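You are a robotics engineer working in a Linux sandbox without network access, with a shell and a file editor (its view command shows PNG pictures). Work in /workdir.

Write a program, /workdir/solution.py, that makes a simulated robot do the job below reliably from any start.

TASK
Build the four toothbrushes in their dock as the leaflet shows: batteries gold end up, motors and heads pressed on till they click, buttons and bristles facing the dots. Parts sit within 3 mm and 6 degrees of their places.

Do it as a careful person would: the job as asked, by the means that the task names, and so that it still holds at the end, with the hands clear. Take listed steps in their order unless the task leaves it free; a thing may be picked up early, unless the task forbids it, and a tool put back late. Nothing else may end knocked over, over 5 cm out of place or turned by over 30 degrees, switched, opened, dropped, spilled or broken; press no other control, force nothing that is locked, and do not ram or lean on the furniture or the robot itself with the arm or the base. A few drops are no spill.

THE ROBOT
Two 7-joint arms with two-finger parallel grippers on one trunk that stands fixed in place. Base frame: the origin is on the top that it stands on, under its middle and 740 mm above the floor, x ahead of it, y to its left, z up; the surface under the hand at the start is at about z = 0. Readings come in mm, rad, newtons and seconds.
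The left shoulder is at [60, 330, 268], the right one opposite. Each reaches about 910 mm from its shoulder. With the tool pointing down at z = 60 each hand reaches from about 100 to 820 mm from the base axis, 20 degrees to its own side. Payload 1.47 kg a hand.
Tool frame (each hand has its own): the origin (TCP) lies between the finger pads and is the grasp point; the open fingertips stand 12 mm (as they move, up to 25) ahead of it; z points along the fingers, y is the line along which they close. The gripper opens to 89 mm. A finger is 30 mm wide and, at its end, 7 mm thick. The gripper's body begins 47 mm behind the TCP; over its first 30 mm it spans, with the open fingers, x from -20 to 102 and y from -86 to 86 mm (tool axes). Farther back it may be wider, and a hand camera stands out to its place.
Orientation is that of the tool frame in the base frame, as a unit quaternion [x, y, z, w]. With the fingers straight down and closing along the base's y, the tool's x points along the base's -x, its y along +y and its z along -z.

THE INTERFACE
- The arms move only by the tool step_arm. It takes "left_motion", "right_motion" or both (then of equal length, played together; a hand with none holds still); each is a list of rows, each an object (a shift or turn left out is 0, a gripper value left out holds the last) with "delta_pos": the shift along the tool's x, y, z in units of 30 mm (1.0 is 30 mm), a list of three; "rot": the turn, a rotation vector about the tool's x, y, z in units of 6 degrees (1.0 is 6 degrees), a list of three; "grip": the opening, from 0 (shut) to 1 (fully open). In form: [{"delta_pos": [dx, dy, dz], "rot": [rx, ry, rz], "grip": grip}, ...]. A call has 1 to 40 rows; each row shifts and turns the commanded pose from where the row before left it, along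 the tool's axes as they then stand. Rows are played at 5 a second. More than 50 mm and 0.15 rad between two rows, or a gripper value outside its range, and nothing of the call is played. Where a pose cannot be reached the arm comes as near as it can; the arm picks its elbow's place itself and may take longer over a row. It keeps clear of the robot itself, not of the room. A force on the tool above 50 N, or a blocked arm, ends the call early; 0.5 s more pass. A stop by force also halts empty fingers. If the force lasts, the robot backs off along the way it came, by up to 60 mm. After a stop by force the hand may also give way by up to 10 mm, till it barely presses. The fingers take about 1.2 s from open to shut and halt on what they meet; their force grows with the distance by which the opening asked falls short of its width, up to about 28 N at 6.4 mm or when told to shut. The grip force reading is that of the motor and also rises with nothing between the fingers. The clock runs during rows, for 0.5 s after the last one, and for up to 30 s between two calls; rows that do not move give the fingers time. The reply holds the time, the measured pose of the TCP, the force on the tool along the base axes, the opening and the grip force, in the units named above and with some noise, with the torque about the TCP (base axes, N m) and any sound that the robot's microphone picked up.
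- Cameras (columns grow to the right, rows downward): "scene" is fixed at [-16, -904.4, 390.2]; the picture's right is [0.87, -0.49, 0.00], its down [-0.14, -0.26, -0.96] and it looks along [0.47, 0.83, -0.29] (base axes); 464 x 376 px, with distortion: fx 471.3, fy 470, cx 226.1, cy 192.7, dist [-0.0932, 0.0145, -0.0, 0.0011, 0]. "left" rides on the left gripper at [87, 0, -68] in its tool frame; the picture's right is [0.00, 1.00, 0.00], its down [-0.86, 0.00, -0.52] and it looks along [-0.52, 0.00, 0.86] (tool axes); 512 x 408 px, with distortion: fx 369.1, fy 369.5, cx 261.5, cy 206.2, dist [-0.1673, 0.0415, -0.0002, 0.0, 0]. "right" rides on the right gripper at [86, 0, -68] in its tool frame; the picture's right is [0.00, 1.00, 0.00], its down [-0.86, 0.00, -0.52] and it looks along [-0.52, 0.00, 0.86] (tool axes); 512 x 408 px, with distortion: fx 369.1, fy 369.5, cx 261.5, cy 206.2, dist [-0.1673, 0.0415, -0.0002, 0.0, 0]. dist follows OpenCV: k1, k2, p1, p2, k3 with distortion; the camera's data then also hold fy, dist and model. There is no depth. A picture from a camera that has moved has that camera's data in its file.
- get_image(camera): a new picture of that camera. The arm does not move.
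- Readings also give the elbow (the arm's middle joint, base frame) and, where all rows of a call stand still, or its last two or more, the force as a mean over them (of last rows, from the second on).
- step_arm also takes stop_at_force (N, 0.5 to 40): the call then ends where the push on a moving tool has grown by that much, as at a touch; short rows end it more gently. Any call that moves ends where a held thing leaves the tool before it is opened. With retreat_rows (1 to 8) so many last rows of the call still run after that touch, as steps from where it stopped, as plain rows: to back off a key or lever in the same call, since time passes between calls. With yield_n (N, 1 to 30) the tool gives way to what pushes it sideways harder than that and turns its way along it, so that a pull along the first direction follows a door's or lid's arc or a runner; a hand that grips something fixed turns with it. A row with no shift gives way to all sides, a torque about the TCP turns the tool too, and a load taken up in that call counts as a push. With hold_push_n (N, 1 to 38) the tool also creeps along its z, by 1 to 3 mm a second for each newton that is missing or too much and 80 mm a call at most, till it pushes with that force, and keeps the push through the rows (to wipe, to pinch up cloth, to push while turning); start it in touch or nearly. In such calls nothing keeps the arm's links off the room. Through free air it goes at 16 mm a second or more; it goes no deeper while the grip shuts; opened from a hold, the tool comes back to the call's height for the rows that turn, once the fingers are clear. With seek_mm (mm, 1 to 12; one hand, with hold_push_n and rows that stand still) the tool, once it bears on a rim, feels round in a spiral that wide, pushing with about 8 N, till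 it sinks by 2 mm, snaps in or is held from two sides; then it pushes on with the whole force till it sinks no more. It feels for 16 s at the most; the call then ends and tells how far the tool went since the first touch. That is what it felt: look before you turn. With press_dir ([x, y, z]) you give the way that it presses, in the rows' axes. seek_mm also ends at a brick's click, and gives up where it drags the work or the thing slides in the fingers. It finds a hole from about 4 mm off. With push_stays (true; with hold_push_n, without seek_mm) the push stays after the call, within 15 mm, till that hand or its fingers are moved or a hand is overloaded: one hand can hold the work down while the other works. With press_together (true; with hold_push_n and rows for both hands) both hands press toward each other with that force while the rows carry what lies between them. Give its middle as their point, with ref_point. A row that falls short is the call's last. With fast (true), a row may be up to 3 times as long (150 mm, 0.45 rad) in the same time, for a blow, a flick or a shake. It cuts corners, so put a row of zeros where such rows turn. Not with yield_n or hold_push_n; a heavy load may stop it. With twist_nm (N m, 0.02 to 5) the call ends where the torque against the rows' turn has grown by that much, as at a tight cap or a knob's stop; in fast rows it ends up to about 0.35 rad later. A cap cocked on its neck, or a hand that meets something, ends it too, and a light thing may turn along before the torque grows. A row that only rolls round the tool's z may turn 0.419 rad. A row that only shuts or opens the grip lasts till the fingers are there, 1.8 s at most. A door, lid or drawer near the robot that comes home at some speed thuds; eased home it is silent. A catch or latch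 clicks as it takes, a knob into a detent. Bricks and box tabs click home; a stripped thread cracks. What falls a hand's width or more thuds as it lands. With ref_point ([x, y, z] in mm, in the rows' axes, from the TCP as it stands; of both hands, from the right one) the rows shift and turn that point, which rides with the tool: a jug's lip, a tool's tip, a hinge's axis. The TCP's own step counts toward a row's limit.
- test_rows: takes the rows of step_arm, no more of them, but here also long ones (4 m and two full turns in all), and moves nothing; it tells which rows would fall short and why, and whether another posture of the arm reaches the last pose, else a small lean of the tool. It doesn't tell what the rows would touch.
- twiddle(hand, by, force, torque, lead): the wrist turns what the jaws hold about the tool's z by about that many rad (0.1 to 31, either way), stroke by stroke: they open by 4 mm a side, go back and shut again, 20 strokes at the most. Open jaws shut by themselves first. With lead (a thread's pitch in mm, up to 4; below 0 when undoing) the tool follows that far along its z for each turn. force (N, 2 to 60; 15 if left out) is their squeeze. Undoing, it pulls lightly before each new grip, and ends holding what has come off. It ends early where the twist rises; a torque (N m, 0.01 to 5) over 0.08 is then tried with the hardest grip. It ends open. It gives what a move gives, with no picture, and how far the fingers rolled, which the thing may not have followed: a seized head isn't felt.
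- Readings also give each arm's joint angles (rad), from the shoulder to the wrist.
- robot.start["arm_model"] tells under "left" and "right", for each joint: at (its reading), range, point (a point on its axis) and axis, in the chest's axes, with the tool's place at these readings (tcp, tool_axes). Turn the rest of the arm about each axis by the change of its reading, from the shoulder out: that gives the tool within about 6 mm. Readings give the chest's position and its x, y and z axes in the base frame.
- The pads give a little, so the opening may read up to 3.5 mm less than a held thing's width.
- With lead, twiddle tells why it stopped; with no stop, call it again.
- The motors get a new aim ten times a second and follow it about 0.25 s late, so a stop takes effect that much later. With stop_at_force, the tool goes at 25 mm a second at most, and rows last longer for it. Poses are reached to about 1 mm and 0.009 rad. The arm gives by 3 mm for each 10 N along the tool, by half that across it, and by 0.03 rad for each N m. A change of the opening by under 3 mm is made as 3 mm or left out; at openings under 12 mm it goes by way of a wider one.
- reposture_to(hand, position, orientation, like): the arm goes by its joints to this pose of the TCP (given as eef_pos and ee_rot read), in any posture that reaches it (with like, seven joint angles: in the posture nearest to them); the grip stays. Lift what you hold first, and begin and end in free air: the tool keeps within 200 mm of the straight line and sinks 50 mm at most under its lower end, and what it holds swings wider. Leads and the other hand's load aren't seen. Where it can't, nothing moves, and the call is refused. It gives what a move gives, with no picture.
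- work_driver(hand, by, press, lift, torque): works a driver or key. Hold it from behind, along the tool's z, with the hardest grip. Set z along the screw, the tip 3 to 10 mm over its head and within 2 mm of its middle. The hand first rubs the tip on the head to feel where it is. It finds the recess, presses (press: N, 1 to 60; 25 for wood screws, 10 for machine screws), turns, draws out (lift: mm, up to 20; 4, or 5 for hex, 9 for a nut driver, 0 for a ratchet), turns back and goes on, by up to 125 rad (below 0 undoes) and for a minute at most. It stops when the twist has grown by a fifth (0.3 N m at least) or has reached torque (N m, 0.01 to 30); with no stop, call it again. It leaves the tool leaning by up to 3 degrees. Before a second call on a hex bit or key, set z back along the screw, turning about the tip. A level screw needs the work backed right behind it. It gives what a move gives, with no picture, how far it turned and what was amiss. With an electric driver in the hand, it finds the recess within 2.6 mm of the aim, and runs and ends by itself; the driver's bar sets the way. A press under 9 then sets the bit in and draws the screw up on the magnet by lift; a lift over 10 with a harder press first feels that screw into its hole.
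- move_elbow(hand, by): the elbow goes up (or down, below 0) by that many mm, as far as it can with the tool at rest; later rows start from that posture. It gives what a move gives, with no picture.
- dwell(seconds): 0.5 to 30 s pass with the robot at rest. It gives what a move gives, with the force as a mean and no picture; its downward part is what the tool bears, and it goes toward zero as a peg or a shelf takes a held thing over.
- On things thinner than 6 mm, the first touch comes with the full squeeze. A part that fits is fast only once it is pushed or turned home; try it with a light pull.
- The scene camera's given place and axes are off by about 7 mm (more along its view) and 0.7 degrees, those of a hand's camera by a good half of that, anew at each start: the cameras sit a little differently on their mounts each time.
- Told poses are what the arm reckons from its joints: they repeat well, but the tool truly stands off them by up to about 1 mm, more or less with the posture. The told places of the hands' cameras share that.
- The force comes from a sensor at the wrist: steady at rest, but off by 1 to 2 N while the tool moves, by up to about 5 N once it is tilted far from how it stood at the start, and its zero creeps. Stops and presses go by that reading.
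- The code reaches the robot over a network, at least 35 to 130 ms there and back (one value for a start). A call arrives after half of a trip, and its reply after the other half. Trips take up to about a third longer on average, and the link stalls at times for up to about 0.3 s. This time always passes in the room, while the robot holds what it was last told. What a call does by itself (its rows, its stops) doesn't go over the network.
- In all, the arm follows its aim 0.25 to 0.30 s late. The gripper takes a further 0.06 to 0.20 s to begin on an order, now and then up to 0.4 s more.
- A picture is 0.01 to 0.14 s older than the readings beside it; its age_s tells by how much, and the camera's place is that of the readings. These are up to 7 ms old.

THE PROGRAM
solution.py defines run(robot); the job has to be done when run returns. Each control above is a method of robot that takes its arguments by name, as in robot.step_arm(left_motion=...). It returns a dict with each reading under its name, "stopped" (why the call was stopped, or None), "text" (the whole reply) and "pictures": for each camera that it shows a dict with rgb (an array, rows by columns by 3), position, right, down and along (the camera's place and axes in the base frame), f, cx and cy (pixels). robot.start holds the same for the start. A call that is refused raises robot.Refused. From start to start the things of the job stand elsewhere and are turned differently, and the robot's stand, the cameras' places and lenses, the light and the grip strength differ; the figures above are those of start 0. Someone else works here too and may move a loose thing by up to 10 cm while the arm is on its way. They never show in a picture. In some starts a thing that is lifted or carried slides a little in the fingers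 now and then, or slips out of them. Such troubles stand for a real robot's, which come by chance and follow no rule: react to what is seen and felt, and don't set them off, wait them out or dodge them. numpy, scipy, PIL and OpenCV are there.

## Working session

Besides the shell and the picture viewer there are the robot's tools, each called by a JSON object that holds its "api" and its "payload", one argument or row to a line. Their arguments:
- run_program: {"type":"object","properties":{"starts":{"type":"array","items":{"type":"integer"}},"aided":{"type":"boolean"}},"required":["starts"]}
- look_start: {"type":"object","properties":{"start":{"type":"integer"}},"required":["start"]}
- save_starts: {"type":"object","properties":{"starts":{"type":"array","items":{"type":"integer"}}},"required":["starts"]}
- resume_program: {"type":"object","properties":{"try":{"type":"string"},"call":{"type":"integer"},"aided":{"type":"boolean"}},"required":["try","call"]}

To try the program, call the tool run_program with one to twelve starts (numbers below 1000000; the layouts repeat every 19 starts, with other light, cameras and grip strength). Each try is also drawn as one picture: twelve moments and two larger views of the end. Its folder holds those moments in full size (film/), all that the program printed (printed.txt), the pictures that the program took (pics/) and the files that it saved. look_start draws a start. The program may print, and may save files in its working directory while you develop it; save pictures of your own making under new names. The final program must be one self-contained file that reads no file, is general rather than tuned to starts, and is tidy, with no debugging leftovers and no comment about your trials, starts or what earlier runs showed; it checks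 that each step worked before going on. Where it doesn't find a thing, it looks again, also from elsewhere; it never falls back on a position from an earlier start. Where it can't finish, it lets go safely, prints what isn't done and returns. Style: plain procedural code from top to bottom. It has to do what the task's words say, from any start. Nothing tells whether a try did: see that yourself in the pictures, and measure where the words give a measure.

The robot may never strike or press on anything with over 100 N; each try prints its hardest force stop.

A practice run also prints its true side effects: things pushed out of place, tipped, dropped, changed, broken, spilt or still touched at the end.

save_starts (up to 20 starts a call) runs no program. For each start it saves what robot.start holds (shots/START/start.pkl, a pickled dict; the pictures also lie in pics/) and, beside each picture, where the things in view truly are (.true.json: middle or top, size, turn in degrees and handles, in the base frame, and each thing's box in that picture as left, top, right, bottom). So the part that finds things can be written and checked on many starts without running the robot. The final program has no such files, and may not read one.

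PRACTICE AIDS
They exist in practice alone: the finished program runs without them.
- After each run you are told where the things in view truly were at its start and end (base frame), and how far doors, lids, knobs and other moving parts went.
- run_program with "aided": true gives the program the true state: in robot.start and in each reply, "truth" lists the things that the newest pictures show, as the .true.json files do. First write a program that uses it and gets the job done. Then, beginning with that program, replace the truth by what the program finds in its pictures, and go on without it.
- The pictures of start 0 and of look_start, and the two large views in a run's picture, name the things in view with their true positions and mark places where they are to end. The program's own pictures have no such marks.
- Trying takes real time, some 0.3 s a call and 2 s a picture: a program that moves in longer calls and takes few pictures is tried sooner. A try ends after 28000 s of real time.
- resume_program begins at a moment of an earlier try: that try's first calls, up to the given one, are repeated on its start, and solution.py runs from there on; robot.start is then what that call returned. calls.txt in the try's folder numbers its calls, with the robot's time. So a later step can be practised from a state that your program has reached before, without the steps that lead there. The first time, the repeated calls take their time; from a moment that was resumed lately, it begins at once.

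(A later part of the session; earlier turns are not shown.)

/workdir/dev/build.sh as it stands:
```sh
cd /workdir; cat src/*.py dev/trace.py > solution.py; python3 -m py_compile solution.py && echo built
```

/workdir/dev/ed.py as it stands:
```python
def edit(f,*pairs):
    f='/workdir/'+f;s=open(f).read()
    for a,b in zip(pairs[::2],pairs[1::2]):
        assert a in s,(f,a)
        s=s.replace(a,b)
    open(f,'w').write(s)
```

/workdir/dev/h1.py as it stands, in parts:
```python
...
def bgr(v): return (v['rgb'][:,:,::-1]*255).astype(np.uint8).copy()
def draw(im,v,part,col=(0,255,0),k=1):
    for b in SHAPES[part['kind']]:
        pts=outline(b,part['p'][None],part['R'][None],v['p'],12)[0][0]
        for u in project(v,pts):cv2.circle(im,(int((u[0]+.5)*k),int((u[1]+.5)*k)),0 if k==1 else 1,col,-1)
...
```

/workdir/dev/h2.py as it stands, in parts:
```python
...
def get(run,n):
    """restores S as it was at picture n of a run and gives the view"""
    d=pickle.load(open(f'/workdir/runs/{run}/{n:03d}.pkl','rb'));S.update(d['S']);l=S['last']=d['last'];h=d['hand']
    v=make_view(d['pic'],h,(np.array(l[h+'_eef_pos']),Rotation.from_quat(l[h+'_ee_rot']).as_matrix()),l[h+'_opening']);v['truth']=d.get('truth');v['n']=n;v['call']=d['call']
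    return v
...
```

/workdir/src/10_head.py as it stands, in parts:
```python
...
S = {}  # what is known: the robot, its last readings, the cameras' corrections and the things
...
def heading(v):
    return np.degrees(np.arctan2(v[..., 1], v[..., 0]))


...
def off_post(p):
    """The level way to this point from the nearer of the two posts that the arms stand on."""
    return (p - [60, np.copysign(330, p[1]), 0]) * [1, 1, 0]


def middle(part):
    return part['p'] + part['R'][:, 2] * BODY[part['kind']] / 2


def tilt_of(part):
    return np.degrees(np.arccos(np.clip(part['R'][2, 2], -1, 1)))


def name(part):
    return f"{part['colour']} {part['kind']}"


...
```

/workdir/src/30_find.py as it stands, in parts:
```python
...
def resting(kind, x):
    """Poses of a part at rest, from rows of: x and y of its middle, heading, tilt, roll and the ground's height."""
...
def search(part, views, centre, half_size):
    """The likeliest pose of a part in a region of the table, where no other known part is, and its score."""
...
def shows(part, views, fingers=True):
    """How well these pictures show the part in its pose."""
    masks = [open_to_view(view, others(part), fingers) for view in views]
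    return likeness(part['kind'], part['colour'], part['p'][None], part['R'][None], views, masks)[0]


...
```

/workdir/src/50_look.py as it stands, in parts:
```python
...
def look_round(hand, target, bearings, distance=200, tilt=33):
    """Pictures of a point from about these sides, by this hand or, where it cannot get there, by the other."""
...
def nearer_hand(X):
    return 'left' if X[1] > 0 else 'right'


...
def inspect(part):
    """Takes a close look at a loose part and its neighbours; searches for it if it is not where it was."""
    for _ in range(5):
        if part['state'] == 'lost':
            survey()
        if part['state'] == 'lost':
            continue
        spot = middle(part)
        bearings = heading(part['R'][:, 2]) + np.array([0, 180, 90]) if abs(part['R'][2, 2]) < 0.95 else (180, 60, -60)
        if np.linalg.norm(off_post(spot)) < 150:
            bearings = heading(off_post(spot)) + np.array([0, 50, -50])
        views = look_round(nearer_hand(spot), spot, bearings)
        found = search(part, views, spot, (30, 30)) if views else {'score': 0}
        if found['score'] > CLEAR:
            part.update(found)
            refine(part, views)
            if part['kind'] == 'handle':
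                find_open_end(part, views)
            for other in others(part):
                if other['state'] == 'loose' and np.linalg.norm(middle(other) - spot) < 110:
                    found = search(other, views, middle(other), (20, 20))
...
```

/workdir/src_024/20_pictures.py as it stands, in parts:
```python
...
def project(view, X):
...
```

```bash
cd /workdir; cat src/30_find.py
```

```text
# ---------------------------------------------------------------- finding things

def cylinder_outline(band, foot, R, eye, share):
    axis = R[:, None, :, 2]
    along = ((eye - foot) * axis).sum(2, keepdims=True)
    near = eye - foot - along * axis + 1e-6
    graze = np.arccos(np.minimum(band.radius / np.linalg.norm(near, axis=2, keepdims=True), 0.95))
    near = unit(near)
    beside = np.cross(axis, near)
    for side in (-1, 1):
        radial = np.cos(graze) * near + side * np.sin(graze) * beside
        yield foot + band.radius * radial + (band.low + share * (band.high - band.low)) * axis, axis * (band.high - band.low), radial
    for side, height, shows in zip((-1, 1), (band.low, band.high), band.ends):
        facing = side * (along - height) > 0
        angle = np.where(facing & shows, np.pi + (2 * share - 1) * (np.pi - graze), (2 * share - 1) * graze)
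        radial = np.cos(angle) * near + np.sin(angle) * beside
        yield (foot + band.radius * radial + height * axis, np.cross(axis, radial) * np.pi * band.radius,
               np.where(facing & (not shows), -radial, radial) + side * axis)


def box_outline(band, foot, R, eye, share):
    axes, half = R.transpose(2, 0, 1)[:, :, None], (*band.box, (band.high - band.low) / 2)
    centre = foot + axes[2] * (band.low + band.high) / 2
    for i, j, k in ((0, 1, 2), (1, 2, 0), (2, 0, 1)):
        for one, two in itertools.product((-axes[j], axes[j]), (-axes[k], axes[k])):
            edge = centre + half[j] * one + half[k] * two
            on_outline = ((eye - edge) * one).sum(2, keepdims=True) * ((eye - edge) * two).sum(2, keepdims=True) < 0
            yield edge + (1.6 * share[::2] - 0.7) * half[i] * axes[i], 3 * half[i] * axes[i] * on_outline, one + two


def outline(band, p, R, eye, count=6):
    """Points round a band as seen from the eye, for many poses: places, outward directions, lengths in view."""
    foot, share = (p + R[:, :, :2] @ band.shift)[:, None], (np.arange(count)[:, None] + 0.5) / count
    pieces = [np.broadcast_arrays(*piece) for piece in (box_outline if band.box else cylinder_outline)(band, foot, R, eye, share)]
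    points, tangents, outward = (np.concatenate(column, 1) for column in zip(*pieces))
    normal = np.cross(tangents, unit(points - eye))
    sign = np.sign((normal * outward).sum(2, keepdims=True))
    return points, unit(normal) * sign, np.linalg.norm(normal, axis=2)


def likeness(kind, colour, p, R, views, masks, soft=2.0):
    """How well the part's paints lie inside its outline and not outside, for many poses; 1 is perfect."""
    total, count = np.zeros(len(p)), np.full(len(p), 0.5)
    for view, mask in zip(views, masks):
        rows = np.flatnonzero(sample(view['lab'], project(view, p + R[:, :, 2] * BODY[kind] / 2)[:, None]).any((1, 2)))
        gain, seen, whole = 0, 0, 0
        for band in SHAPES[kind] if len(rows) else ():
            if band.paint:
                image = unlike(view, colour if band.paint == 'own' else band.paint)
                points, normal, length = outline(band, p[rows], R[rows], view['p'], 5)
                inner = project(view, points - normal * min(soft, 0.35 * band.radius, 2 if kind == 'ring' else soft))
                outer = project(view, points + normal * soft)
                length = length * (0.4 if band.paint == 'white' else 1)
                weight = length * sample(mask, inner)
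                inside, outside = sample(image, inner), 0.4 + (sample(image, outer) - 0.4) * sample(mask, outer)
                gain += (weight * (outside - inside) / (outside + 2 * inside + 0.08)).sum(1)
                seen, whole = seen + weight.sum(1), whole + length.sum(1)
        if len(rows):
            total[rows] += gain / whole
            count[rows] += seen / whole
    return total / count


def resting(kind, x):
    """Poses of a part at rest, from rows of: x and y of its middle, heading, tilt, roll and the ground's height."""
    R = about_z(x[:, 2]) @ about_y(x[:, 3]) @ about_z(x[:, 4])
    centre = x[:, :3] * [1, 1, 0]
    rise = np.abs(R[:, 2, 2])
    centre[:, 2] = x[:, 5] + rise * BODY[kind] / 2 + np.sqrt(1 - rise ** 2) * SHAPES[kind][0].radius
    return centre - R[:, :, 2] * BODY[kind] / 2, R


def plan_grid(centre, half_size, z, mm):
    return grid(np.arange(-half_size[0], half_size[0], mm) + centre[0],
                np.arange(-half_size[1], half_size[1], mm) + centre[1], [z])[:, :, 0]


def may_hold_part(X):
    """False for points inside the robot, the leaflet or the towel."""
    ok = np.ones(X.shape[:-1], bool)
    for band in FLANGES + FOOT:
        ok &= np.linalg.norm(X[..., :2] - band.shift, axis=-1) > band.radius
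    local = (X - S['leaflet'][0]) @ S['leaflet'][1]
    ok &= (local[..., 0] < LEAFLET_LEAN * local[..., 2]) | (np.abs(local[..., 1]) > LEAFLET_WIDTH / 2)
    for outline_xy in S['cloths']:
        cover = np.zeros((400, 800), np.float32)
        cv2.fillPoly(cover, [(outline_xy[:, ::-1] / 2.5 + [400, 50]).astype(np.int32)], 1)
        ok &= sample(cover, X[..., 1::-1] / 2.5 + [400, 50]) < 0.5
    return ok


def search(part, views, centre, half_size):
    """The likeliest pose of a part in a region of the table, where no other known part is, and its score."""
    kind, colour = part['kind'], part['colour']
    masks = [open_to_view(view, others(part)) for view in views]
    for view, mask in zip(views, masks):
        for dot in DOTS:
            blank(mask, view, (dot + 9 * circle(12)) @ S['dock'][1].T + S['dock'][0], 1)
    band = SHAPES[kind][-1 if kind == 'head' else 0]
    height = (band.low + band.high) / 2
    plan = plan_grid(centre, half_size, 0, 3)
    plan[..., 2] = ground(plan)

    def grounds_near(X):
        return ground(X[:, None] + (3 if kind == 'ring' else 8) * circle(4))

    def layer(band, z):
        images = [paint_map(view, colour if band.paint == 'own' else band.paint) for view in views]
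        paint = from_above(views, images, masks, plan + z * UP)
        return cv2.GaussianBlur(paint, (0, 0), band.radius / 5) - cv2.GaussianBlur(paint, (0, 0), band.radius / 1.5)

    standing = layer(band, height) + (layer(SHAPES[kind][1], 44) if kind == 'battery' else 0)
    ways = [(standing, [0], 20), (layer(band, band.radius), [90], 14), (layer(band, 0.7 * (height + band.radius)), [30, 55], 5)]
    if kind in ('battery', 'motor'):
        ways.append((layer(band, BODY[kind] - height), [180], 8))
    starts = []
    for paint, tilts, count in ways:
        peaks = np.argwhere((paint == cv2.dilate(paint, np.ones((5, 5)))) & (paint > 0.03) & may_hold_part(plan))
        peaks = plan[tuple(peaks[np.argsort(-paint[tuple(peaks.T)])[:count]].T)]
        for tilt in tilts:
            yaws = range(0, 360, 20) if 0 < tilt < 180 or kind == 'head' else [0]
            for yaw, roll in itertools.product(yaws, (0, 90, 180, 270) if kind == 'head' and tilt else [0]):
                offset = about_z(yaw) @ about_y(tilt) @ about_z(roll) @ [*band.shift, height - BODY[kind] / 2]
                for spot, levels in zip(peaks - offset, grounds_near(peaks - offset)):
                    starts += [[*spot[:2], yaw, tilt, roll, level] for level in set(levels)]
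    if not starts:
        return {'score': 0}

    def score(x, soft):
        p, R = resting(kind, x)
        centres = p + R[:, :, 2] * BODY[kind] / 2
        possible = may_hold_part(centres[:, None])[:, 0] & (grounds_near(centres) == x[:, 5:]).any(1)
        for decoy in S['decoys']:
            possible &= np.linalg.norm(centres - decoy, axis=1) > 20
        at_step = np.ptp(ground(centres[:, None] + 0.5 * max(BODY[kind], 24) * circle(8)), axis=1) > 0
        doubt = np.where(x[:, 3] % 90 == 0, 0, np.where(at_step, 0.05, 0.25))
        doubt += (kind == 'head') * 0.2 * (x[:, 3] != 0)
        return likeness(kind, colour, p, R, views, masks, soft) * (1 - doubt) * possible

    x = np.array(starts)
    scores = score(x, 4)
    way = np.where(x[:, 3] % 90 == 0, x[:, 3], 45)
    x = np.concatenate([x[way == w][np.argsort(-scores[way == w])[:6]] for w in np.unique(way)])
    for soft, step, keep in ((3.5, 1, 6), (2, 0.5, 3), (2, 0.2, 1)):
        spread = step * np.array([[5, 5, 12 * (kind == 'head' or tilt % 180 != 0), 10 * (tilt % 90 != 0), 0, 0]
                                  for tilt in x[:, 3]])
        x, scores = climb(lambda rows: score(rows, soft), x, spread, 5)
        x = x[np.argsort(-scores)[:keep]]
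        slides = np.c_[about_z(x[:, 2])[:, :2, 0], np.zeros((len(x), 4))] * BODY[kind] * step
        trials = x[:, None] + slides[:, None] * np.repeat(np.linspace(-0.4, 0.4, 17), 2)[:, None]
        trials[:, ::2, 5] = np.where(x[:, 5:] == 0, BOARD_TOP, 0)
        scores = score(trials.reshape(-1, 6), soft).reshape(len(x), -1)
        x, scores = trials[np.arange(len(x)), scores.argmax(1)], scores.max(1)
    p, R = resting(kind, x)
    return {'p': p[0], 'R': R[0], 'score': scores[0]}


def fit_edges(bands, p, R, views, masks, axes, give, reaches=(6, 3, 2)):
    """Moves a pose till the bands' outlines lie on the pictures' edges.

    'give' tells how far it may be off: mm along the columns of 'axes' and degrees about them, at the bands' middle.
    Gives the pose and the share of the outline that found its edge."""
    pivot = p + R[:, 2] * (bands[0].low + bands[-1].high) / 2
    give = np.array(give, float) * np.repeat([1, np.pi / 180], 3)
    x, agreed = np.zeros(6), 0

    def moved(x):
        spin = Rotation.from_rotvec(axes @ (x * give)[3:]).as_matrix()
        return pivot + spin @ (p - pivot) + axes @ (x * give)[:3], spin @ R

    for reach in reaches:
        p_now, R_now = moved(x)
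        edges = []
        for view, mask in zip(views, masks):
            lines = [outline(band, p_now[None], R_now[None], view['p'], 16) for band in bands]
            points, normal, length = (np.concatenate([line[i][0] for line in lines]) for i in range(3))
            pixels, across, strength = find_edges(view, points, normal, reach)
            shown = np.sqrt(np.minimum(length / 30, 2)) * (sample(mask, project(view, points)) > 0.9)
            edges.append((view, (points - p_now) @ R_now, pixels, across, shown, np.clip(strength / 8 - 0.3, 0, 1)))
        shown, clear = (np.concatenate([edge[i] for edge in edges]) for i in (4, 5))

        def errors(x):
            p_try, R_try = moved(x)
            return np.concatenate([((project(view, local @ R_try.T + p_try) - pixels) * across).sum(1)
                                   for view, local, pixels, across, _, _ in edges])

        for scale in reach * np.array([1, 0.5, 0.3, 0.25]):
            error = errors(x)
            slope = np.stack([errors(x + 0.01 * step) - error for step in np.eye(6)], 1) / 0.01
            weight = shown * clear / (1 + (error / scale) ** 2) / 1.5
            x += np.linalg.lstsq(np.r_[slope * weight[:, None], np.eye(6)], -np.r_[error * weight, x], rcond=None)[0]
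        agreed = (shown ** 2 * clear * (np.abs(errors(x)) < 1)).sum() / max((shown ** 2).sum(), 1e-6)
    return *moved(x), agreed


def find_leaflet(views):
    """The middle of the leaflet's foot and the way it leans, from where it hides the wooden table."""
    masks = [open_to_view(view) for view in views]
    woods = [paint_map(view, 'wood') for view in views]
    half = LEAFLET_WIDTH / 2
    foot = grid([0], np.linspace(-half + 8, half - 8, 30), [0]).reshape(-1, 3)
    sides = np.array([[LEAFLET_LEAN * z, side * half, z] for side in (-1, 1) for z in range(4, 60, 6)])
    outward = np.r_[np.tile([-1, 0, 0], (len(foot), 1)), np.sign(sides) * [0, 1, 0]]

    def score(x, soft):
        frames = about_z(x[:, 2]).transpose(0, 2, 1)
        outer, inner = ((np.r_[foot, sides] + k * soft * outward) @ frames + x[:, None] * [1, 1, 0] for k in (1, -1))
        return (from_above(views, woods, masks, outer) - from_above(views, woods, masks, inner)).mean(1)

    centre, R = S['board']
    x = grid(np.arange(165, 260, 6), np.arange(-120, 121, 12), np.arange(-12, 13, 3)).reshape(-1, 3)
    x = np.c_[((x * [1, 1, 0]) @ R.T + centre)[:, :2], x[:, 2] + heading(R[:, 0])]
    x = x[np.argsort(-score(x, 8))[:6]]
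    x, scores = climb(lambda rows: score(rows, 3), x, np.tile([4, 10, 1.5], (len(x), 1)), 10, 40)
    best = x[scores.argmax()]
    return best * [1, 1, 0], about_z(best[2])


def find_cloths(views):
    """Outlines of the patches of a part's colour that are too large for a part."""
    X = plan_grid(S['board'][0], (420, 660), 15, 3)
    masks = [open_to_view(view) for view in views]
    cloths = []
    for colour in COLOURS:
        patch = (from_above(views, [paint_map(view, colour) for view in views], masks, X) > 0.35).astype(np.uint8)
        patch = cv2.morphologyEx(patch, cv2.MORPH_CLOSE, np.ones((2, 2)))
        patch = cv2.morphologyEx(patch, cv2.MORPH_OPEN, cv2.getStructuringElement(cv2.MORPH_ELLIPSE, (19, 19)))
        for contour in cv2.findContours(patch, cv2.RETR_EXTERNAL, cv2.CHAIN_APPROX_SIMPLE)[0]:
            cloths.append(X[contour[:, 0, 1], contour[:, 0, 0], :2])
    return cloths


def find_parts(views, parts):
    """Finds these parts anywhere on the table, the clearest first, so that no two share a place."""
    for part in parts:
        part['state'] = 'lost'
    region = (S['board'][0], (400, 620))
    guesses = [search(part, views, *region) for part in parts]
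    while max(guess['score'] for guess in guesses) > FAINT:
        best = int(np.argmax([guess['score'] for guess in guesses]))
        parts[best].update(guesses[best], state='loose')
        guesses[best] = {'score': 0}
        for i, guess in enumerate(guesses):
            if guess['score'] and np.linalg.norm(middle({**parts[i], **guess}) - middle(parts[best])) < 60:
                guesses[i] = search(parts[i], views, *region)


def refine(part, views, give=2):
    """Fits a loose part's pose to the edges in these pictures."""
    masks = [open_to_view(view, in_front(part)) for view in views]
    if abs(part['R'][2, 2]) > 0.9999:
        gives = (give, give, 0.2, 0, 0, 2 * give ** 2 * (part['kind'] == 'head'))
    else:
        gives = (give, give, 0.7 * give, *[(4 if part['kind'] == 'ring' else 1.5) * give] * 3)
    part['p'], part['R'], _ = fit_edges(SHAPES[part['kind']], part['p'], part['R'], views, masks, np.eye(3), gives)


def shows(part, views, fingers=True):
    """How well these pictures show the part in its pose."""
    masks = [open_to_view(view, others(part), fingers) for view in views]
    return likeness(part['kind'], part['colour'], part['p'][None], part['R'][None], views, masks)[0]


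def turn_over(part):
    part['p'], part['R'] = part['p'] + part['R'][:, 2] * BODY[part['kind']], part['R'] @ np.diag([1, -1, -1])


def bore_shows(handle, views):
    """How clearly a bore shows in the handle's upper end: above 0 if it does, 0 if that end is hidden."""
    ends = handle['p'] + np.arange(76.5, 80, 0.5)[:, None, None] * handle['R'][:, 2]
    across = circle(16) @ handle['R'].T
    total, count = 0, 0.02
    for view in views:
        facing = unit(view['p'] - ends[0, 0]) @ handle['R'][:, 2]
        inner, outer = (project(view, ends + radius * across) for radius in (6, 9))
        if facing > 0.25 and sample(open_to_view(view, in_front(handle)), outer).min() > 0.9:
            steps = np.log((sample(view['lab'][..., 0], outer) + 3) / (sample(view['lab'][..., 0], inner) + 3))
            total, count = total + facing ** 2 * (np.median(np.abs(steps), 1).min() - 0.07), count + facing ** 2
    return total / count


def on_edges(bands, p, R, view, mask):
    """How much of the bands' outline lies on edges of the picture that run the same way, for many poses."""
    dy, dx = np.gradient(cv2.GaussianBlur(view['lab'], (0, 0), 1.3), axis=(0, 1))
    slopes = np.stack([(dx * dx).sum(2), 2 * (dx * dy).sum(2), (dy * dy).sum(2)], 2)
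    slopes /= cv2.GaussianBlur(slopes[..., 0] + slopes[..., 2], (0, 0), 3.3)[..., None] + 0.6
    lines = [outline(band, p, R, view['p'], 7) for band in bands]
    points, normal, length = (np.concatenate(column, 1) for column in zip(*lines))
    pixels = project(view, points)
    across = unit(project(view, points + 0.1 * normal) - pixels)
    strength = np.sqrt(np.maximum((sample(slopes, pixels) * across[..., [0, 0, 1]] * across[..., [0, 1, 1]]).sum(2), 0))
    weight = np.minimum(length, 25) * sample(mask, pixels)
    return (weight * strength).sum(1) / (weight.sum(1) + 20)


def painted(part, p, R, view, lowest=0):
    """How much of the part's side shows its own colour toward the camera, from this far up; for many poses."""
    band = SHAPES[part['kind']][part['kind'] == 'battery']
    axis = R[:, None, :, 2]
    X = p[:, None] + axis * np.linspace(max(band.low, lowest), band.high, 14)[1:-1, None]
    facing = unit(np.cross(axis, np.cross(view['p'] - X, axis)))
    pixels = project(view, np.concatenate([X + band.radius * unit(facing + k * np.cross(axis, facing)) for k in (-0.5, 0, 0.5)], 1))
    return sample(paint_map(view, part['colour']), pixels).mean(1)


def fit_held(part, view):
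    """Finds how the held part sits in the fingers, where it may have slid down and tipped since it was last seen."""
    (tool_p, tool_R), grasp = view['tool'], part['grasp']
    bands, mask = SHAPES[part['kind']] + BORES.get(part['kind'], []), open_to_view(view, fingers=False)

    def fitted():
        foot, turned = grasp['in_hand']
        p, R, _ = fit_edges(bands, tool_p + tool_R @ foot, tool_R @ turned, [view], [mask], tool_R,
                            (0.15, 0.4, 0.1, 0.05, 0.1, 0), (5, 3, 2))
        part.update(p=p, R=R)
        grasp['seen'] = ((p - tool_p) @ tool_R, tool_R.T @ R)

    def slid(x, foot, turned):
        tip = about_y(x[:, 1])
        return pads + tip @ (foot - pads) + x * [1, 0, 1], tip @ turned

    fitted()
    pads = (fingertip(grasp['width']) - 12) * UP
    downs = unit(np.linspace(grasp['down'], -tool_R[2], 13) * [1, 0, 1])
    upright = np.abs(downs @ grasp['in_hand'][1][:, 2]).min() > 0.97
    slides = np.unique((np.arange(0, 20, 0.5)[:, None, None] * downs).round().reshape(-1, 3), axis=0)
    x = np.concatenate([slides + [0, tip, 0] for tip in ([0] if upright else range(-18, 19, 3))])
    feet, frames = slid(x, *grasp['seen'])
    p, R = tool_p + feet @ tool_R.T, tool_R @ frames
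    scores = (on_edges(bands, p, R, view, mask) + 0.5 * likeness(part['kind'], part['colour'], p, R, [view], [mask], 1)
              + 0.4 * painted(part, p, R, view))
    size = np.linalg.norm(x * [1, 0.7, 1], axis=1)
    along_sight = (unit(x * [1, 0, 1]) @ unit(EYE - pads)) ** 8
    best = np.argmax(scores - 0.006 * size - (0.08 + 0.3 * along_sight) * (size > 1.5) - 0.1 * (x[:, 1] != 0))
    if size[best] > 1.5:
        grasp['in_hand'] = tuple(one[0] for one in slid(x[best:best + 1], *grasp['in_hand']))
        fitted()
    grasp['down'] = -tool_R[2]


def fit_dock(views):
    """Fits the dock's pose to its dots and open holes, and tells how well they agree with the pictures."""
    filled = {part['hole'] for part in others() if part['state'] == 'docked'}
    marks = [Band(0, 0, 8, shift=dot[:2]) for dot in DOTS]
    marks += [Band(0, 0, 13.3, shift=HOLES[hole, :2]) for hole in range(4) if hole not in filled]
    masks = [open_to_view(view, others() + [S['held']] * bool(S['held'])) for view in views]
    p, R, agreed = fit_edges(marks, *S['dock'], views, masks, np.eye(3), (2, 2, 0, 0, 0, 1), (8, 4, 2))
    if agreed > 0.4:
        shift_dock(p, R)
    return agreed > 0.4


def shift_dock(p, R):
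    spin = R @ S['dock'][1].T
    for part in others():
        if part['state'] == 'docked':
            part['p'], part['R'] = p + spin @ (part['p'] - S['dock'][0]), spin @ part['R']
    S['dock'] = (p, R)


def place_of(part, z):
    """The point at this height over the part's hole."""
    return (S['dock'][0] + S['dock'][1] @ HOLES[part['hole']]) * [1, 1, 0] + z * UP


def part_below(part):
    """The part that this one goes on or in, or None for a handle."""
    stack = [other for other in S['parts'] if other['hole'] == part['hole']]
    return dict(zip(SHAPES, [None] + stack))[part['kind']]


def fit_target(part, view):
    """Where the thing stands that the held part is to go on or in, and whether the picture shows it there."""
    guess = place_of(part, 0) if part['kind'] == 'handle' else part_below(part)['p'] * [1, 1, 0]
    mask = open_to_view(view, [part] + in_front(part))
    sight = unit(view['p'] - place_of(part, PLACES[part['kind']].rim))
    p, _, agreed = fit_edges(PLACES[part['kind']].target, guess, np.eye(3), [view], [mask], about_z(heading(sight)),
                             (0.1 + sight[2] ** 2, 1.2, 0, 0, 0, 0))
    return (p, True) if agreed > 0.3 else (guess, False)


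def fit_seated(part, view):
    """Fits a part to a picture of its place, and tells whether it sits there."""
    place = PLACES[part['kind']]
    p, R = place_of(part, place.seat), S['dock'][1] @ about_z(180)
    hidden = max(place.shoulder - place.seat, 0)
    bands = [band._replace(low=max(band.low, hidden), ends=(False, band.ends[1]))
             for band in SHAPES[part['kind']] if band.high > hidden]
    mask = open_to_view(view, in_front(part))
    found, _, agreed = fit_edges(bands, p, R, [view], [mask], np.eye(3), (0.6, 0.6, 3, 0, 0, 0), (8, 4, 2))
    part.update(p=found * [1, 1, 0] + place.seat * UP, R=R)
    paint = painted(part, p[None], R[None], view, hidden)[0]
    if part['kind'] == 'battery':  # its side mirrors the handle, so its top tells the colour better
        paint = sample(paint_map(view, 'gold'), project(view, found + BODY['battery'] * UP + 5 * circle(12))).mean()
    S['note']('seated', name(part), (found - p).round(1), round(agreed, 2), round(paint, 2))
    return found[2] < place.seat + 3.5 and paint > 0.15 and agreed > 0.3


def button_bearing(motor, view):
    """The heading of a standing motor's button, or None if the picture does not show it."""
    body = [Band(5, 37, 12.5, ends=NEITHER), Band(37, 43, 12.5, ends=NEITHER), Band(56, 74, 1.7)]
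    p, _, _ = fit_edges(body, motor['p'], np.eye(3), [view], [open_to_view(view, fingers=False)], np.eye(3), (1, 1, 0.3, 0, 0, 0))
    bearings = heading(view['p'] - p) + np.arange(-60, 60.1, 0.5)
    X = grid([14.2], np.linspace(-4.2, 4.2, 22), [BUTTON]).reshape(-1, 3) @ about_z(bearings).transpose(0, 2, 1) + p
    before_body = np.clip(12.3 - np.abs(np.cross(unit((X - view['p']) * [1, 1, 0]), X - p)[..., 2]), 0, 1)
    below, here, above = (sample(view['lab'], project(view, X + z * UP)) for z in (-10, 0, 10))
    contrast = np.minimum(np.linalg.norm(here - below, axis=2), np.linalg.norm(here - above, axis=2))
    score = (np.clip(contrast / 10 - 0.7, 0, 1) * before_body).sum(1) / (before_body.sum(1) + 3)
    if score.max() < 0.5:
        return None
    return np.average(bearings, weights=np.maximum(score - 0.6 * score.max(), 0))
```

```bash
cd /workdir; cat src/20_pictures.py; cat dev/h2.py
```

```text
# ---------------------------------------------------------------- pictures

def fingertip(opening):
    """How far the fingertips stand ahead of the TCP."""
    return 55 * np.sqrt(1 - ((opening - 17.9) / 110) ** 2) - 30


def make_view(picture, hand, tool, opening):
    view = {'hand': hand, 'tool': tool, 'opening': opening, 'paints': {}, 'dist': np.array(picture['dist'], float),
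            'lens': (picture['f'], picture['fy'], picture['cx'], picture['cy']),
            'told_p': np.array(picture['position'], float),
            'told_R': Rotation.from_matrix(np.stack([picture[k] for k in ('right', 'down', 'along')], 1)).as_matrix(),
            'rgb': cv2.GaussianBlur(picture['rgb'].astype(np.float32) / 255, (0, 0), 0.6)}
    view['lab'] = cv2.cvtColor(view['rgb'], cv2.COLOR_RGB2Lab)
    return mount(view, S['mount'][hand])


def mount(view, correction):
    """Puts the camera where it truly sits: a shift (mm) and a turn (0.01 rad) in its own axes."""
    view['p'] = view['told_p'] + view['told_R'] @ correction[:3]
    view['R'] = view['told_R'] @ Rotation.from_rotvec(correction[3:] / 100).as_matrix()
    return view


def project(view, X):
    P = (X - view['p']) @ view['R']
    depth = np.maximum(P[..., 2], 1e-3)
    x, y = np.clip(P[..., 0] / depth, -1.5, 1.5), np.clip(P[..., 1] / depth, -1.5, 1.5)
    k1, k2, p1, p2 = view['dist'][:4]
    fx, fy, cx, cy = view['lens']
    r2 = x * x + y * y
    gain = 1 + r2 * (k1 + k2 * r2)
    return np.stack([fx * (x * gain + 2 * p1 * x * y + p2 * (r2 + 2 * x * x)) + cx,
                     fy * (y * gain + p1 * (r2 + 2 * y * y) + 2 * p2 * x * y) + cy], -1)


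def on_level(view, pixels, z):
    """Where the rays through these pixels meet a level plane."""
    fx, fy, cx, cy = view['lens']
    lens = np.array([[fx, 0, cx], [0, fy, cy], [0, 0, 1]])
    xy = cv2.undistortPointsIter(pixels[:, None], lens, view['dist'], None, None, (cv2.TERM_CRITERIA_COUNT, 20, 0))
    rays = np.c_[xy[:, 0], np.ones(len(xy))] @ view['R'].T
    return view['p'] + rays * ((z - view['p'][2]) / rays[:, 2:])


def sample(image, pixels):
    """The image at these pixels, zero outside it."""
    flat = pixels.reshape(-1, pixels.shape[-2], 2).astype(np.float32)
    return cv2.remap(image, flat, None, cv2.INTER_LINEAR).reshape(pixels.shape[:-1] + image.shape[2:])


def unlike(view, paint):
    """How far each pixel's colour is from that paint: 0 within its ranges, about 0.5 for quite another colour."""
    if paint not in view['paints']:
        hue, saturation, value = cv2.split(cv2.cvtColor(view['rgb'] / S['white'][view['hand']], cv2.COLOR_RGB2HSV))
        hues, saturations, values = PAINTS[paint]
        angle = np.radians(np.maximum(np.abs(wrap(hue - sum(hues) / 2)) - (hues[1] - hues[0]) / 2, 0))
        along, across = saturation * np.cos(angle), saturation * np.sin(angle)
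        view['paints'][paint] = np.sqrt((along - np.clip(along, *saturations)) ** 2 + (1.5 * across) ** 2
                                        + (value - np.clip(value, *values)) ** 2).astype(np.float32)
    return view['paints'][paint]


def paint_map(view, paint):
    """How much each pixel looks like that paint, from 0 to 1."""
    return np.clip(1 - unlike(view, paint) / {'black': 0.6, 'wood': 0.12}.get(paint, 0.2), 0, 1)


def blank(image, view, X, rim):
    """Blanks the convex outline of these points, and a rim of so many pixels."""
    if ((X - view['p']) @ view['R'][:, 2]).min() > 5:
        hull = cv2.convexHull(project(view, X).round().astype(np.int32))
        cv2.fillConvexPoly(image, hull, 0)
        if rim:
            cv2.polylines(image, [hull], True, 0, 2 * rim)


def band_points(part, band):
    ends = np.array([[[*band.shift, band.low]], [[*band.shift, band.high]]])
    return (ends + band.radius * circle(16)).reshape(-1, 3) @ part['R'].T + part['p']


def open_to_view(view, known=(), fingers=True):
    """1 where a picture shows neither the fingers nor one of the known parts, else 0."""
    image = np.ones(view['rgb'].shape[:2], np.float32)
    p, R = view['tool']
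    half, tip = view['opening'] / 2, fingertip(view['opening'])
    for side in (-1, 1) if fingers else ():
        for box in (((-15, 15), (half, half + 7), (tip, tip - 42)), ((-9, 9), (half, half + 13), (tip - 10, tip - 42)),
                    ((-15, 15), (half, half + 20), (tip - 38, -50))):
            blank(image, view, (grid(*box).reshape(-1, 3) * [1, side, 1]) @ R.T + p, 4)
    for part in known:
        for band in SHAPES[part['kind']]:
            blank(image, view, band_points(part, band), 1)
    return image


def from_above(views, images, masks, X):
    """Mean of the views' images at a grid of points; places that few views show count for less."""
    total, count = 0, 0.5
    for view, image, mask in zip(views, images, masks):
        pixels = project(view, X)
        total, count = total + sample(image * mask, pixels), count + sample(mask, pixels)
    return total / count


def find_edges(view, X, across, reach):
    """The strongest edge near each point, sought along 'across': its pixel, the search direction, its strength."""
    pixels = project(view, X)
    normal = unit(project(view, X + 0.1 * across) - pixels)
    steps = np.arange(-reach - 1.5, reach + 1.51, 0.5)
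    line = pixels[:, None] + steps[:, None] * normal[:, None]
    profile = sum(sample(view['lab'], line + k * (normal[:, None, ::-1] * [1, -1])) for k in (-1, 0, 1)) / 3
    slope = np.linalg.norm(profile[:, 4:] - profile[:, :-4], axis=2)
    before, here, after, steps = slope[:, :-2], slope[:, 1:-1], slope[:, 2:], steps[3:-3]
    peak = (here >= before) & (here >= after)
    best = (np.arange(len(X)), np.argmax(peak * here * np.exp(-0.7 * (steps / reach) ** 2), 1))
    bend = np.maximum(2 * here[best] - before[best] - after[best], 1e-6)
    offset = steps[best[1]] + 0.25 * np.clip((after[best] - before[best]) / bend, -1, 1)
    height, width = view['lab'].shape[:2]
    inside = ((line > 1) & (line < [width - 2, height - 2])).all((1, 2))
    return pixels + offset[:, None] * normal, normal, here[best] * peak.any(1) * inside


# ---------------------------------------------------------------- the dock and the cameras

def match_dock(view, centre, span, yaws, heights, mm):
    """Best match of the dock's top in one picture: its score and the dock's pose."""
    template = np.zeros((104, 270), np.float32)
    template[10:94, 10:260] = 1
    for hole in HOLES:
        cv2.circle(template, (int(hole[1]) + 135, 60), 13, 0, -1)
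        cv2.circle(template, (int(hole[1]) + 135, 26), 8, 0.6, -1)
    template = cv2.resize(template, None, fx=1 / mm, fy=1 / mm, interpolation=cv2.INTER_AREA)
    plan = grid(np.arange(-60 - span, 44 + span, mm), np.arange(-135 - span, 135 + span, mm), [0])[:, :, 0]
    plan[..., :2] += (mm - 1) / 2
    light = np.ascontiguousarray(view['lab'][..., 0])
    best = (-1, None)
    for R, dz in itertools.product(about_z(yaws), heights):
        pixels = project(view, plan @ R.T + centre + dz * UP).astype(np.float32)
        flat = cv2.remap(light, pixels, None, cv2.INTER_LINEAR, borderMode=cv2.BORDER_REPLICATE)
        _, score, _, (column, row) = cv2.minMaxLoc(cv2.matchTemplate(flat, template, cv2.TM_CCOEFF_NORMED))
        if score > best[0]:
            best = (score, (centre + R @ [row * mm - span, column * mm - span, dz], R))
    return best


def dock_marks(view, dock, mask):
    """The holes and dots that a picture shows whole: their places on the dock and their pixels."""
    ring = circle(32)
    design = np.c_[ring[:, :2], np.ones(len(ring))]
    marks, pixels = [], []
    for mark, nominal in [(hole, 13.3) for hole in HOLES] + [(dot, 8.0) for dot in DOTS]:
        centre, radius = dock[0] + dock[1] @ mark, nominal
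        for reach in (6, 3, 2):
            edge, _, strength = find_edges(view, centre + radius * ring, ring, reach)
            radial = ((on_level(view, edge, centre[2]) - centre) * ring).sum(1) - radius
            usable = weight = (strength > 4) * (sample(mask, edge) > 0.9) * 1.0
            for scale in (2, 1, 0.5, 0.3):
                x = np.linalg.lstsq(design * weight[:, None], radial * weight, rcond=None)[0]
                weight = usable / np.sqrt(1 + ((radial - design @ x) / scale) ** 4)
            centre, radius = centre + [x[0], x[1], 0], radius + x[2]
        if (weight > 0.7).mean() > 0.8 and abs(radius - nominal) < 1.5:
            marks.append(mark)
            pixels.append(project(view, centre))
    return np.array(marks), np.array(pixels)


def calibrate(hand, views):
    """Finds how this hand's camera sits on its mount, and the dock's pose, from pictures of the dock; tells if it could."""
    centre, R = S['dock']
    seen = []
    for view in views:
        score, dock = match_dock(view, centre, 36, heading(R[:, 0]) + np.arange(-3, 4, 3), range(-16, 17, 4), 1)
        marks, pixels = dock_marks(view, dock, open_to_view(view))
        if score > 0.6 and len(marks) >= 3:
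            seen.append((view, marks, pixels))
    if len(seen) < 4:
        return False

    def misfit(x):
        errors = [project(mount(view, x[:6]), marks @ about_z(x[9]).T + x[6:9]) - pixels for view, marks, pixels in seen]
        return np.concatenate([e.ravel() for e in errors] + [0.01 * x[:6]])

    x = least_squares(misfit, np.r_[np.zeros(6), centre, heading(R[:, 0])], loss='soft_l1', f_scale=0.5).x
    S['mount'][hand] = x[:6]
    S['dock'] = (np.array([x[6], x[7], DOCK_TOP]), about_z(x[9]))
    for view in views:
        mount(view, x[:6])
    return True


def balance(hand, views):
    """Takes the camera's exposure and colour cast from the grey mat."""
    mat = grid(np.linspace(-140, 140, 20), np.linspace(-400, 400, 40), [0]).reshape(-1, 3)
    mat = mat @ S['board'][1].T + S['board'][0]
    mat = mat[ground(mat) == BOARD_TOP]
    greys = [sample(view['rgb'], project(view, mat))[sample(open_to_view(view), project(view, mat)) > 0.99]
             for view in views]
    S['white'][hand] = (np.median(np.concatenate(greys), 0) / [0.51, 0.525, 0.55]).astype(np.float32)


def read_dots(views):
    """The colour of the dot beside each hole."""
    dots = (DOTS[:, None] + 4 * circle(8)) @ S['dock'][1].T + S['dock'][0]
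    masks = [open_to_view(view) for view in views]
    votes = [from_above(views, [paint_map(view, colour) for view in views], masks, dots).mean(1) for colour in COLOURS]
    return [COLOURS[i] for i in linear_sum_assignment(-np.array(votes).T)[1]]


exec(open('/workdir/dev/h1.py').read())
def get(run,n):
    """restores S as it was at picture n of a run and gives the view"""
    d=pickle.load(open(f'/workdir/runs/{run}/{n:03d}.pkl','rb'));S.update(d['S']);l=S['last']=d['last'];h=d['hand']
    v=make_view(d['pic'],h,(np.array(l[h+'_eef_pos']),Rotation.from_quat(l[h+'_ee_rot']).as_matrix()),l[h+'_opening']);v['truth']=d.get('truth');v['n']=n;v['call']=d['call']
    return v
def heldpose(v):
    q=S['held'];f,t=q['grasp']['in_hand'];return {**q,'p':v['tool'][0]+v['tool'][1]@f,'R':v['tool'][1]@t}
def gam(im,g=0.7):return (255*(im/255.)**g).astype(np.uint8)
```

```bash
cd /workdir; export OMP_NUM_THREADS=1 OPENBLAS_NUM_THREADS=1; cat > dev/s13.py <<'E'
exec(open('/workdir/dev/h2.py').read())
V=[get('032_start86',n) for n in (1,2,3)]
q=[p for p in S['parts'] if name(p)=='green ring'][0]
print(q['p'],tilt_of(q),q['score'])
for v in V:print(v['p'],v['hand'])
for k in range(6):
    f=search(q,V,middle(q),(30,30));print(f['score'],middle({**q,**f}),tilt_of(f))
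flat={**q,'p':np.array([131.,-394,0]),'R':np.eye(3)};print(shows(flat,V))
p,R=resting('ring',np.array([[132.7,-395.1,139,90,0,0.]]));edge={**q,'p':p[0],'R':R[0]};print(shows(edge,V))
T=[]
for v in V:
    u=project(v,flat['p']).astype(int);im=cv2.resize(bgr(v),None,fx=4,fy=4,interpolation=cv2.INTER_CUBIC);draw(im,v,edge,(0,0,255),4);T.append(im[max(0,4*u[1]-150):4*u[1]+150,4*u[0]-150:4*u[0]+150])
cv2.imwrite('v/a.png',np.hstack(T))
E
python3 dev/s13.py
```

```text
[ 130.13 -393.36    0.  ] 0.0 0.6185069712761129
[ 229.4  -482.83  209.43] right
[ 253.71 -443.91  209.41] right
[ 192.7  -511.43  209.54] right
0.6931207607594503 [ 133.33 -395.74   10.3 ] 90.0
0.6933379824341837 [ 133.33 -395.8    10.3 ] 90.0
0.6920041383763553 [ 133.33 -395.88   10.3 ] 90.0
0.6929722266839272 [ 133.32 -395.76   10.3 ] 90.0
0.6929371445128487 [ 133.2  -395.87   10.3 ] 90.0
0.6929342978538023 [ 133.31 -395.74   10.3 ] 90.0
0.0
0.0
```

View /workdir/v/a.png

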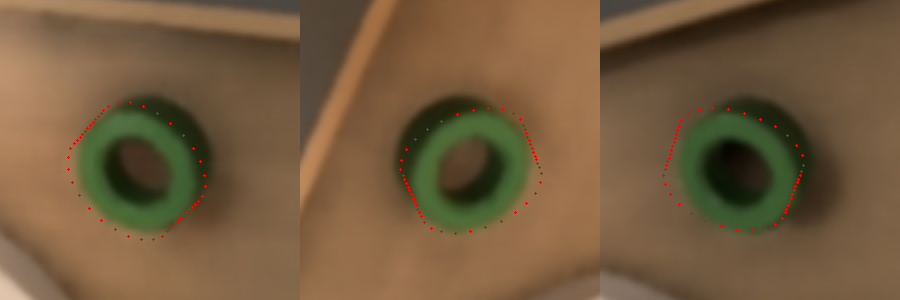

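```bash
cd /workdir; export OMP_NUM_THREADS=1 OPENBLAS_NUM_THREADS=1; python3 - <<'E'
exec(open('dev/ed.py').read())
edit('src/50_look.py','''        bearings = heading(part['R'][:, 2]) + np.array([0, 180, 90]) if abs(part['R'][2, 2]) < 0.95 else (180, 60, -60)
        if np.linalg.norm(off_post(spot)) < 150:
            bearings = heading(off_post(spot)) + np.array([0, 50, -50])
        views = look_round(nearer_hand(spot), spot, bearings)
''','''        hand, outward = nearer_hand(spot), heading(off_post(spot))
        if np.linalg.norm(off_post(spot)) < 150:
            views = look_round(hand, spot, outward + np.array([0, 50, -50])) + look_round(hand, spot, [outward], 220, 56)
        elif abs(part['R'][2, 2]) < 0.95:
            views = look_round(hand, spot, heading(part['R'][:, 2]) + np.array([0, 180, 90]))
        else:
            views = look_round(hand, spot, (180, 60, -60))
''')
E
bash dev/build.sh; cp -r src src_034; python3 -c "
for s in range(95,135):print(s,s%19,end=' | ')"
```

```text
built
95 0 | 96 1 | 97 2 | 98 3 | 99 4 | 100 5 | 101 6 | 102 7 | 103 8 | 104 9 | 105 10 | 106 11 | 107 12 | 108 13 | 109 14 | 110 15 | 111 16 | 112 17 | 113 18 | 114 0 | 115 1 | 116 2 | 117 3 | 118 4 | 119 5 | 120 6 | 121 7 | 122 8 | 123 9 | 124 10 | 125 11 | 126 12 | 127 13 | 128 14 | 129 15 | 130 16 | 131 17 | 132 18 | 133 0 | 134 1 | 
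```

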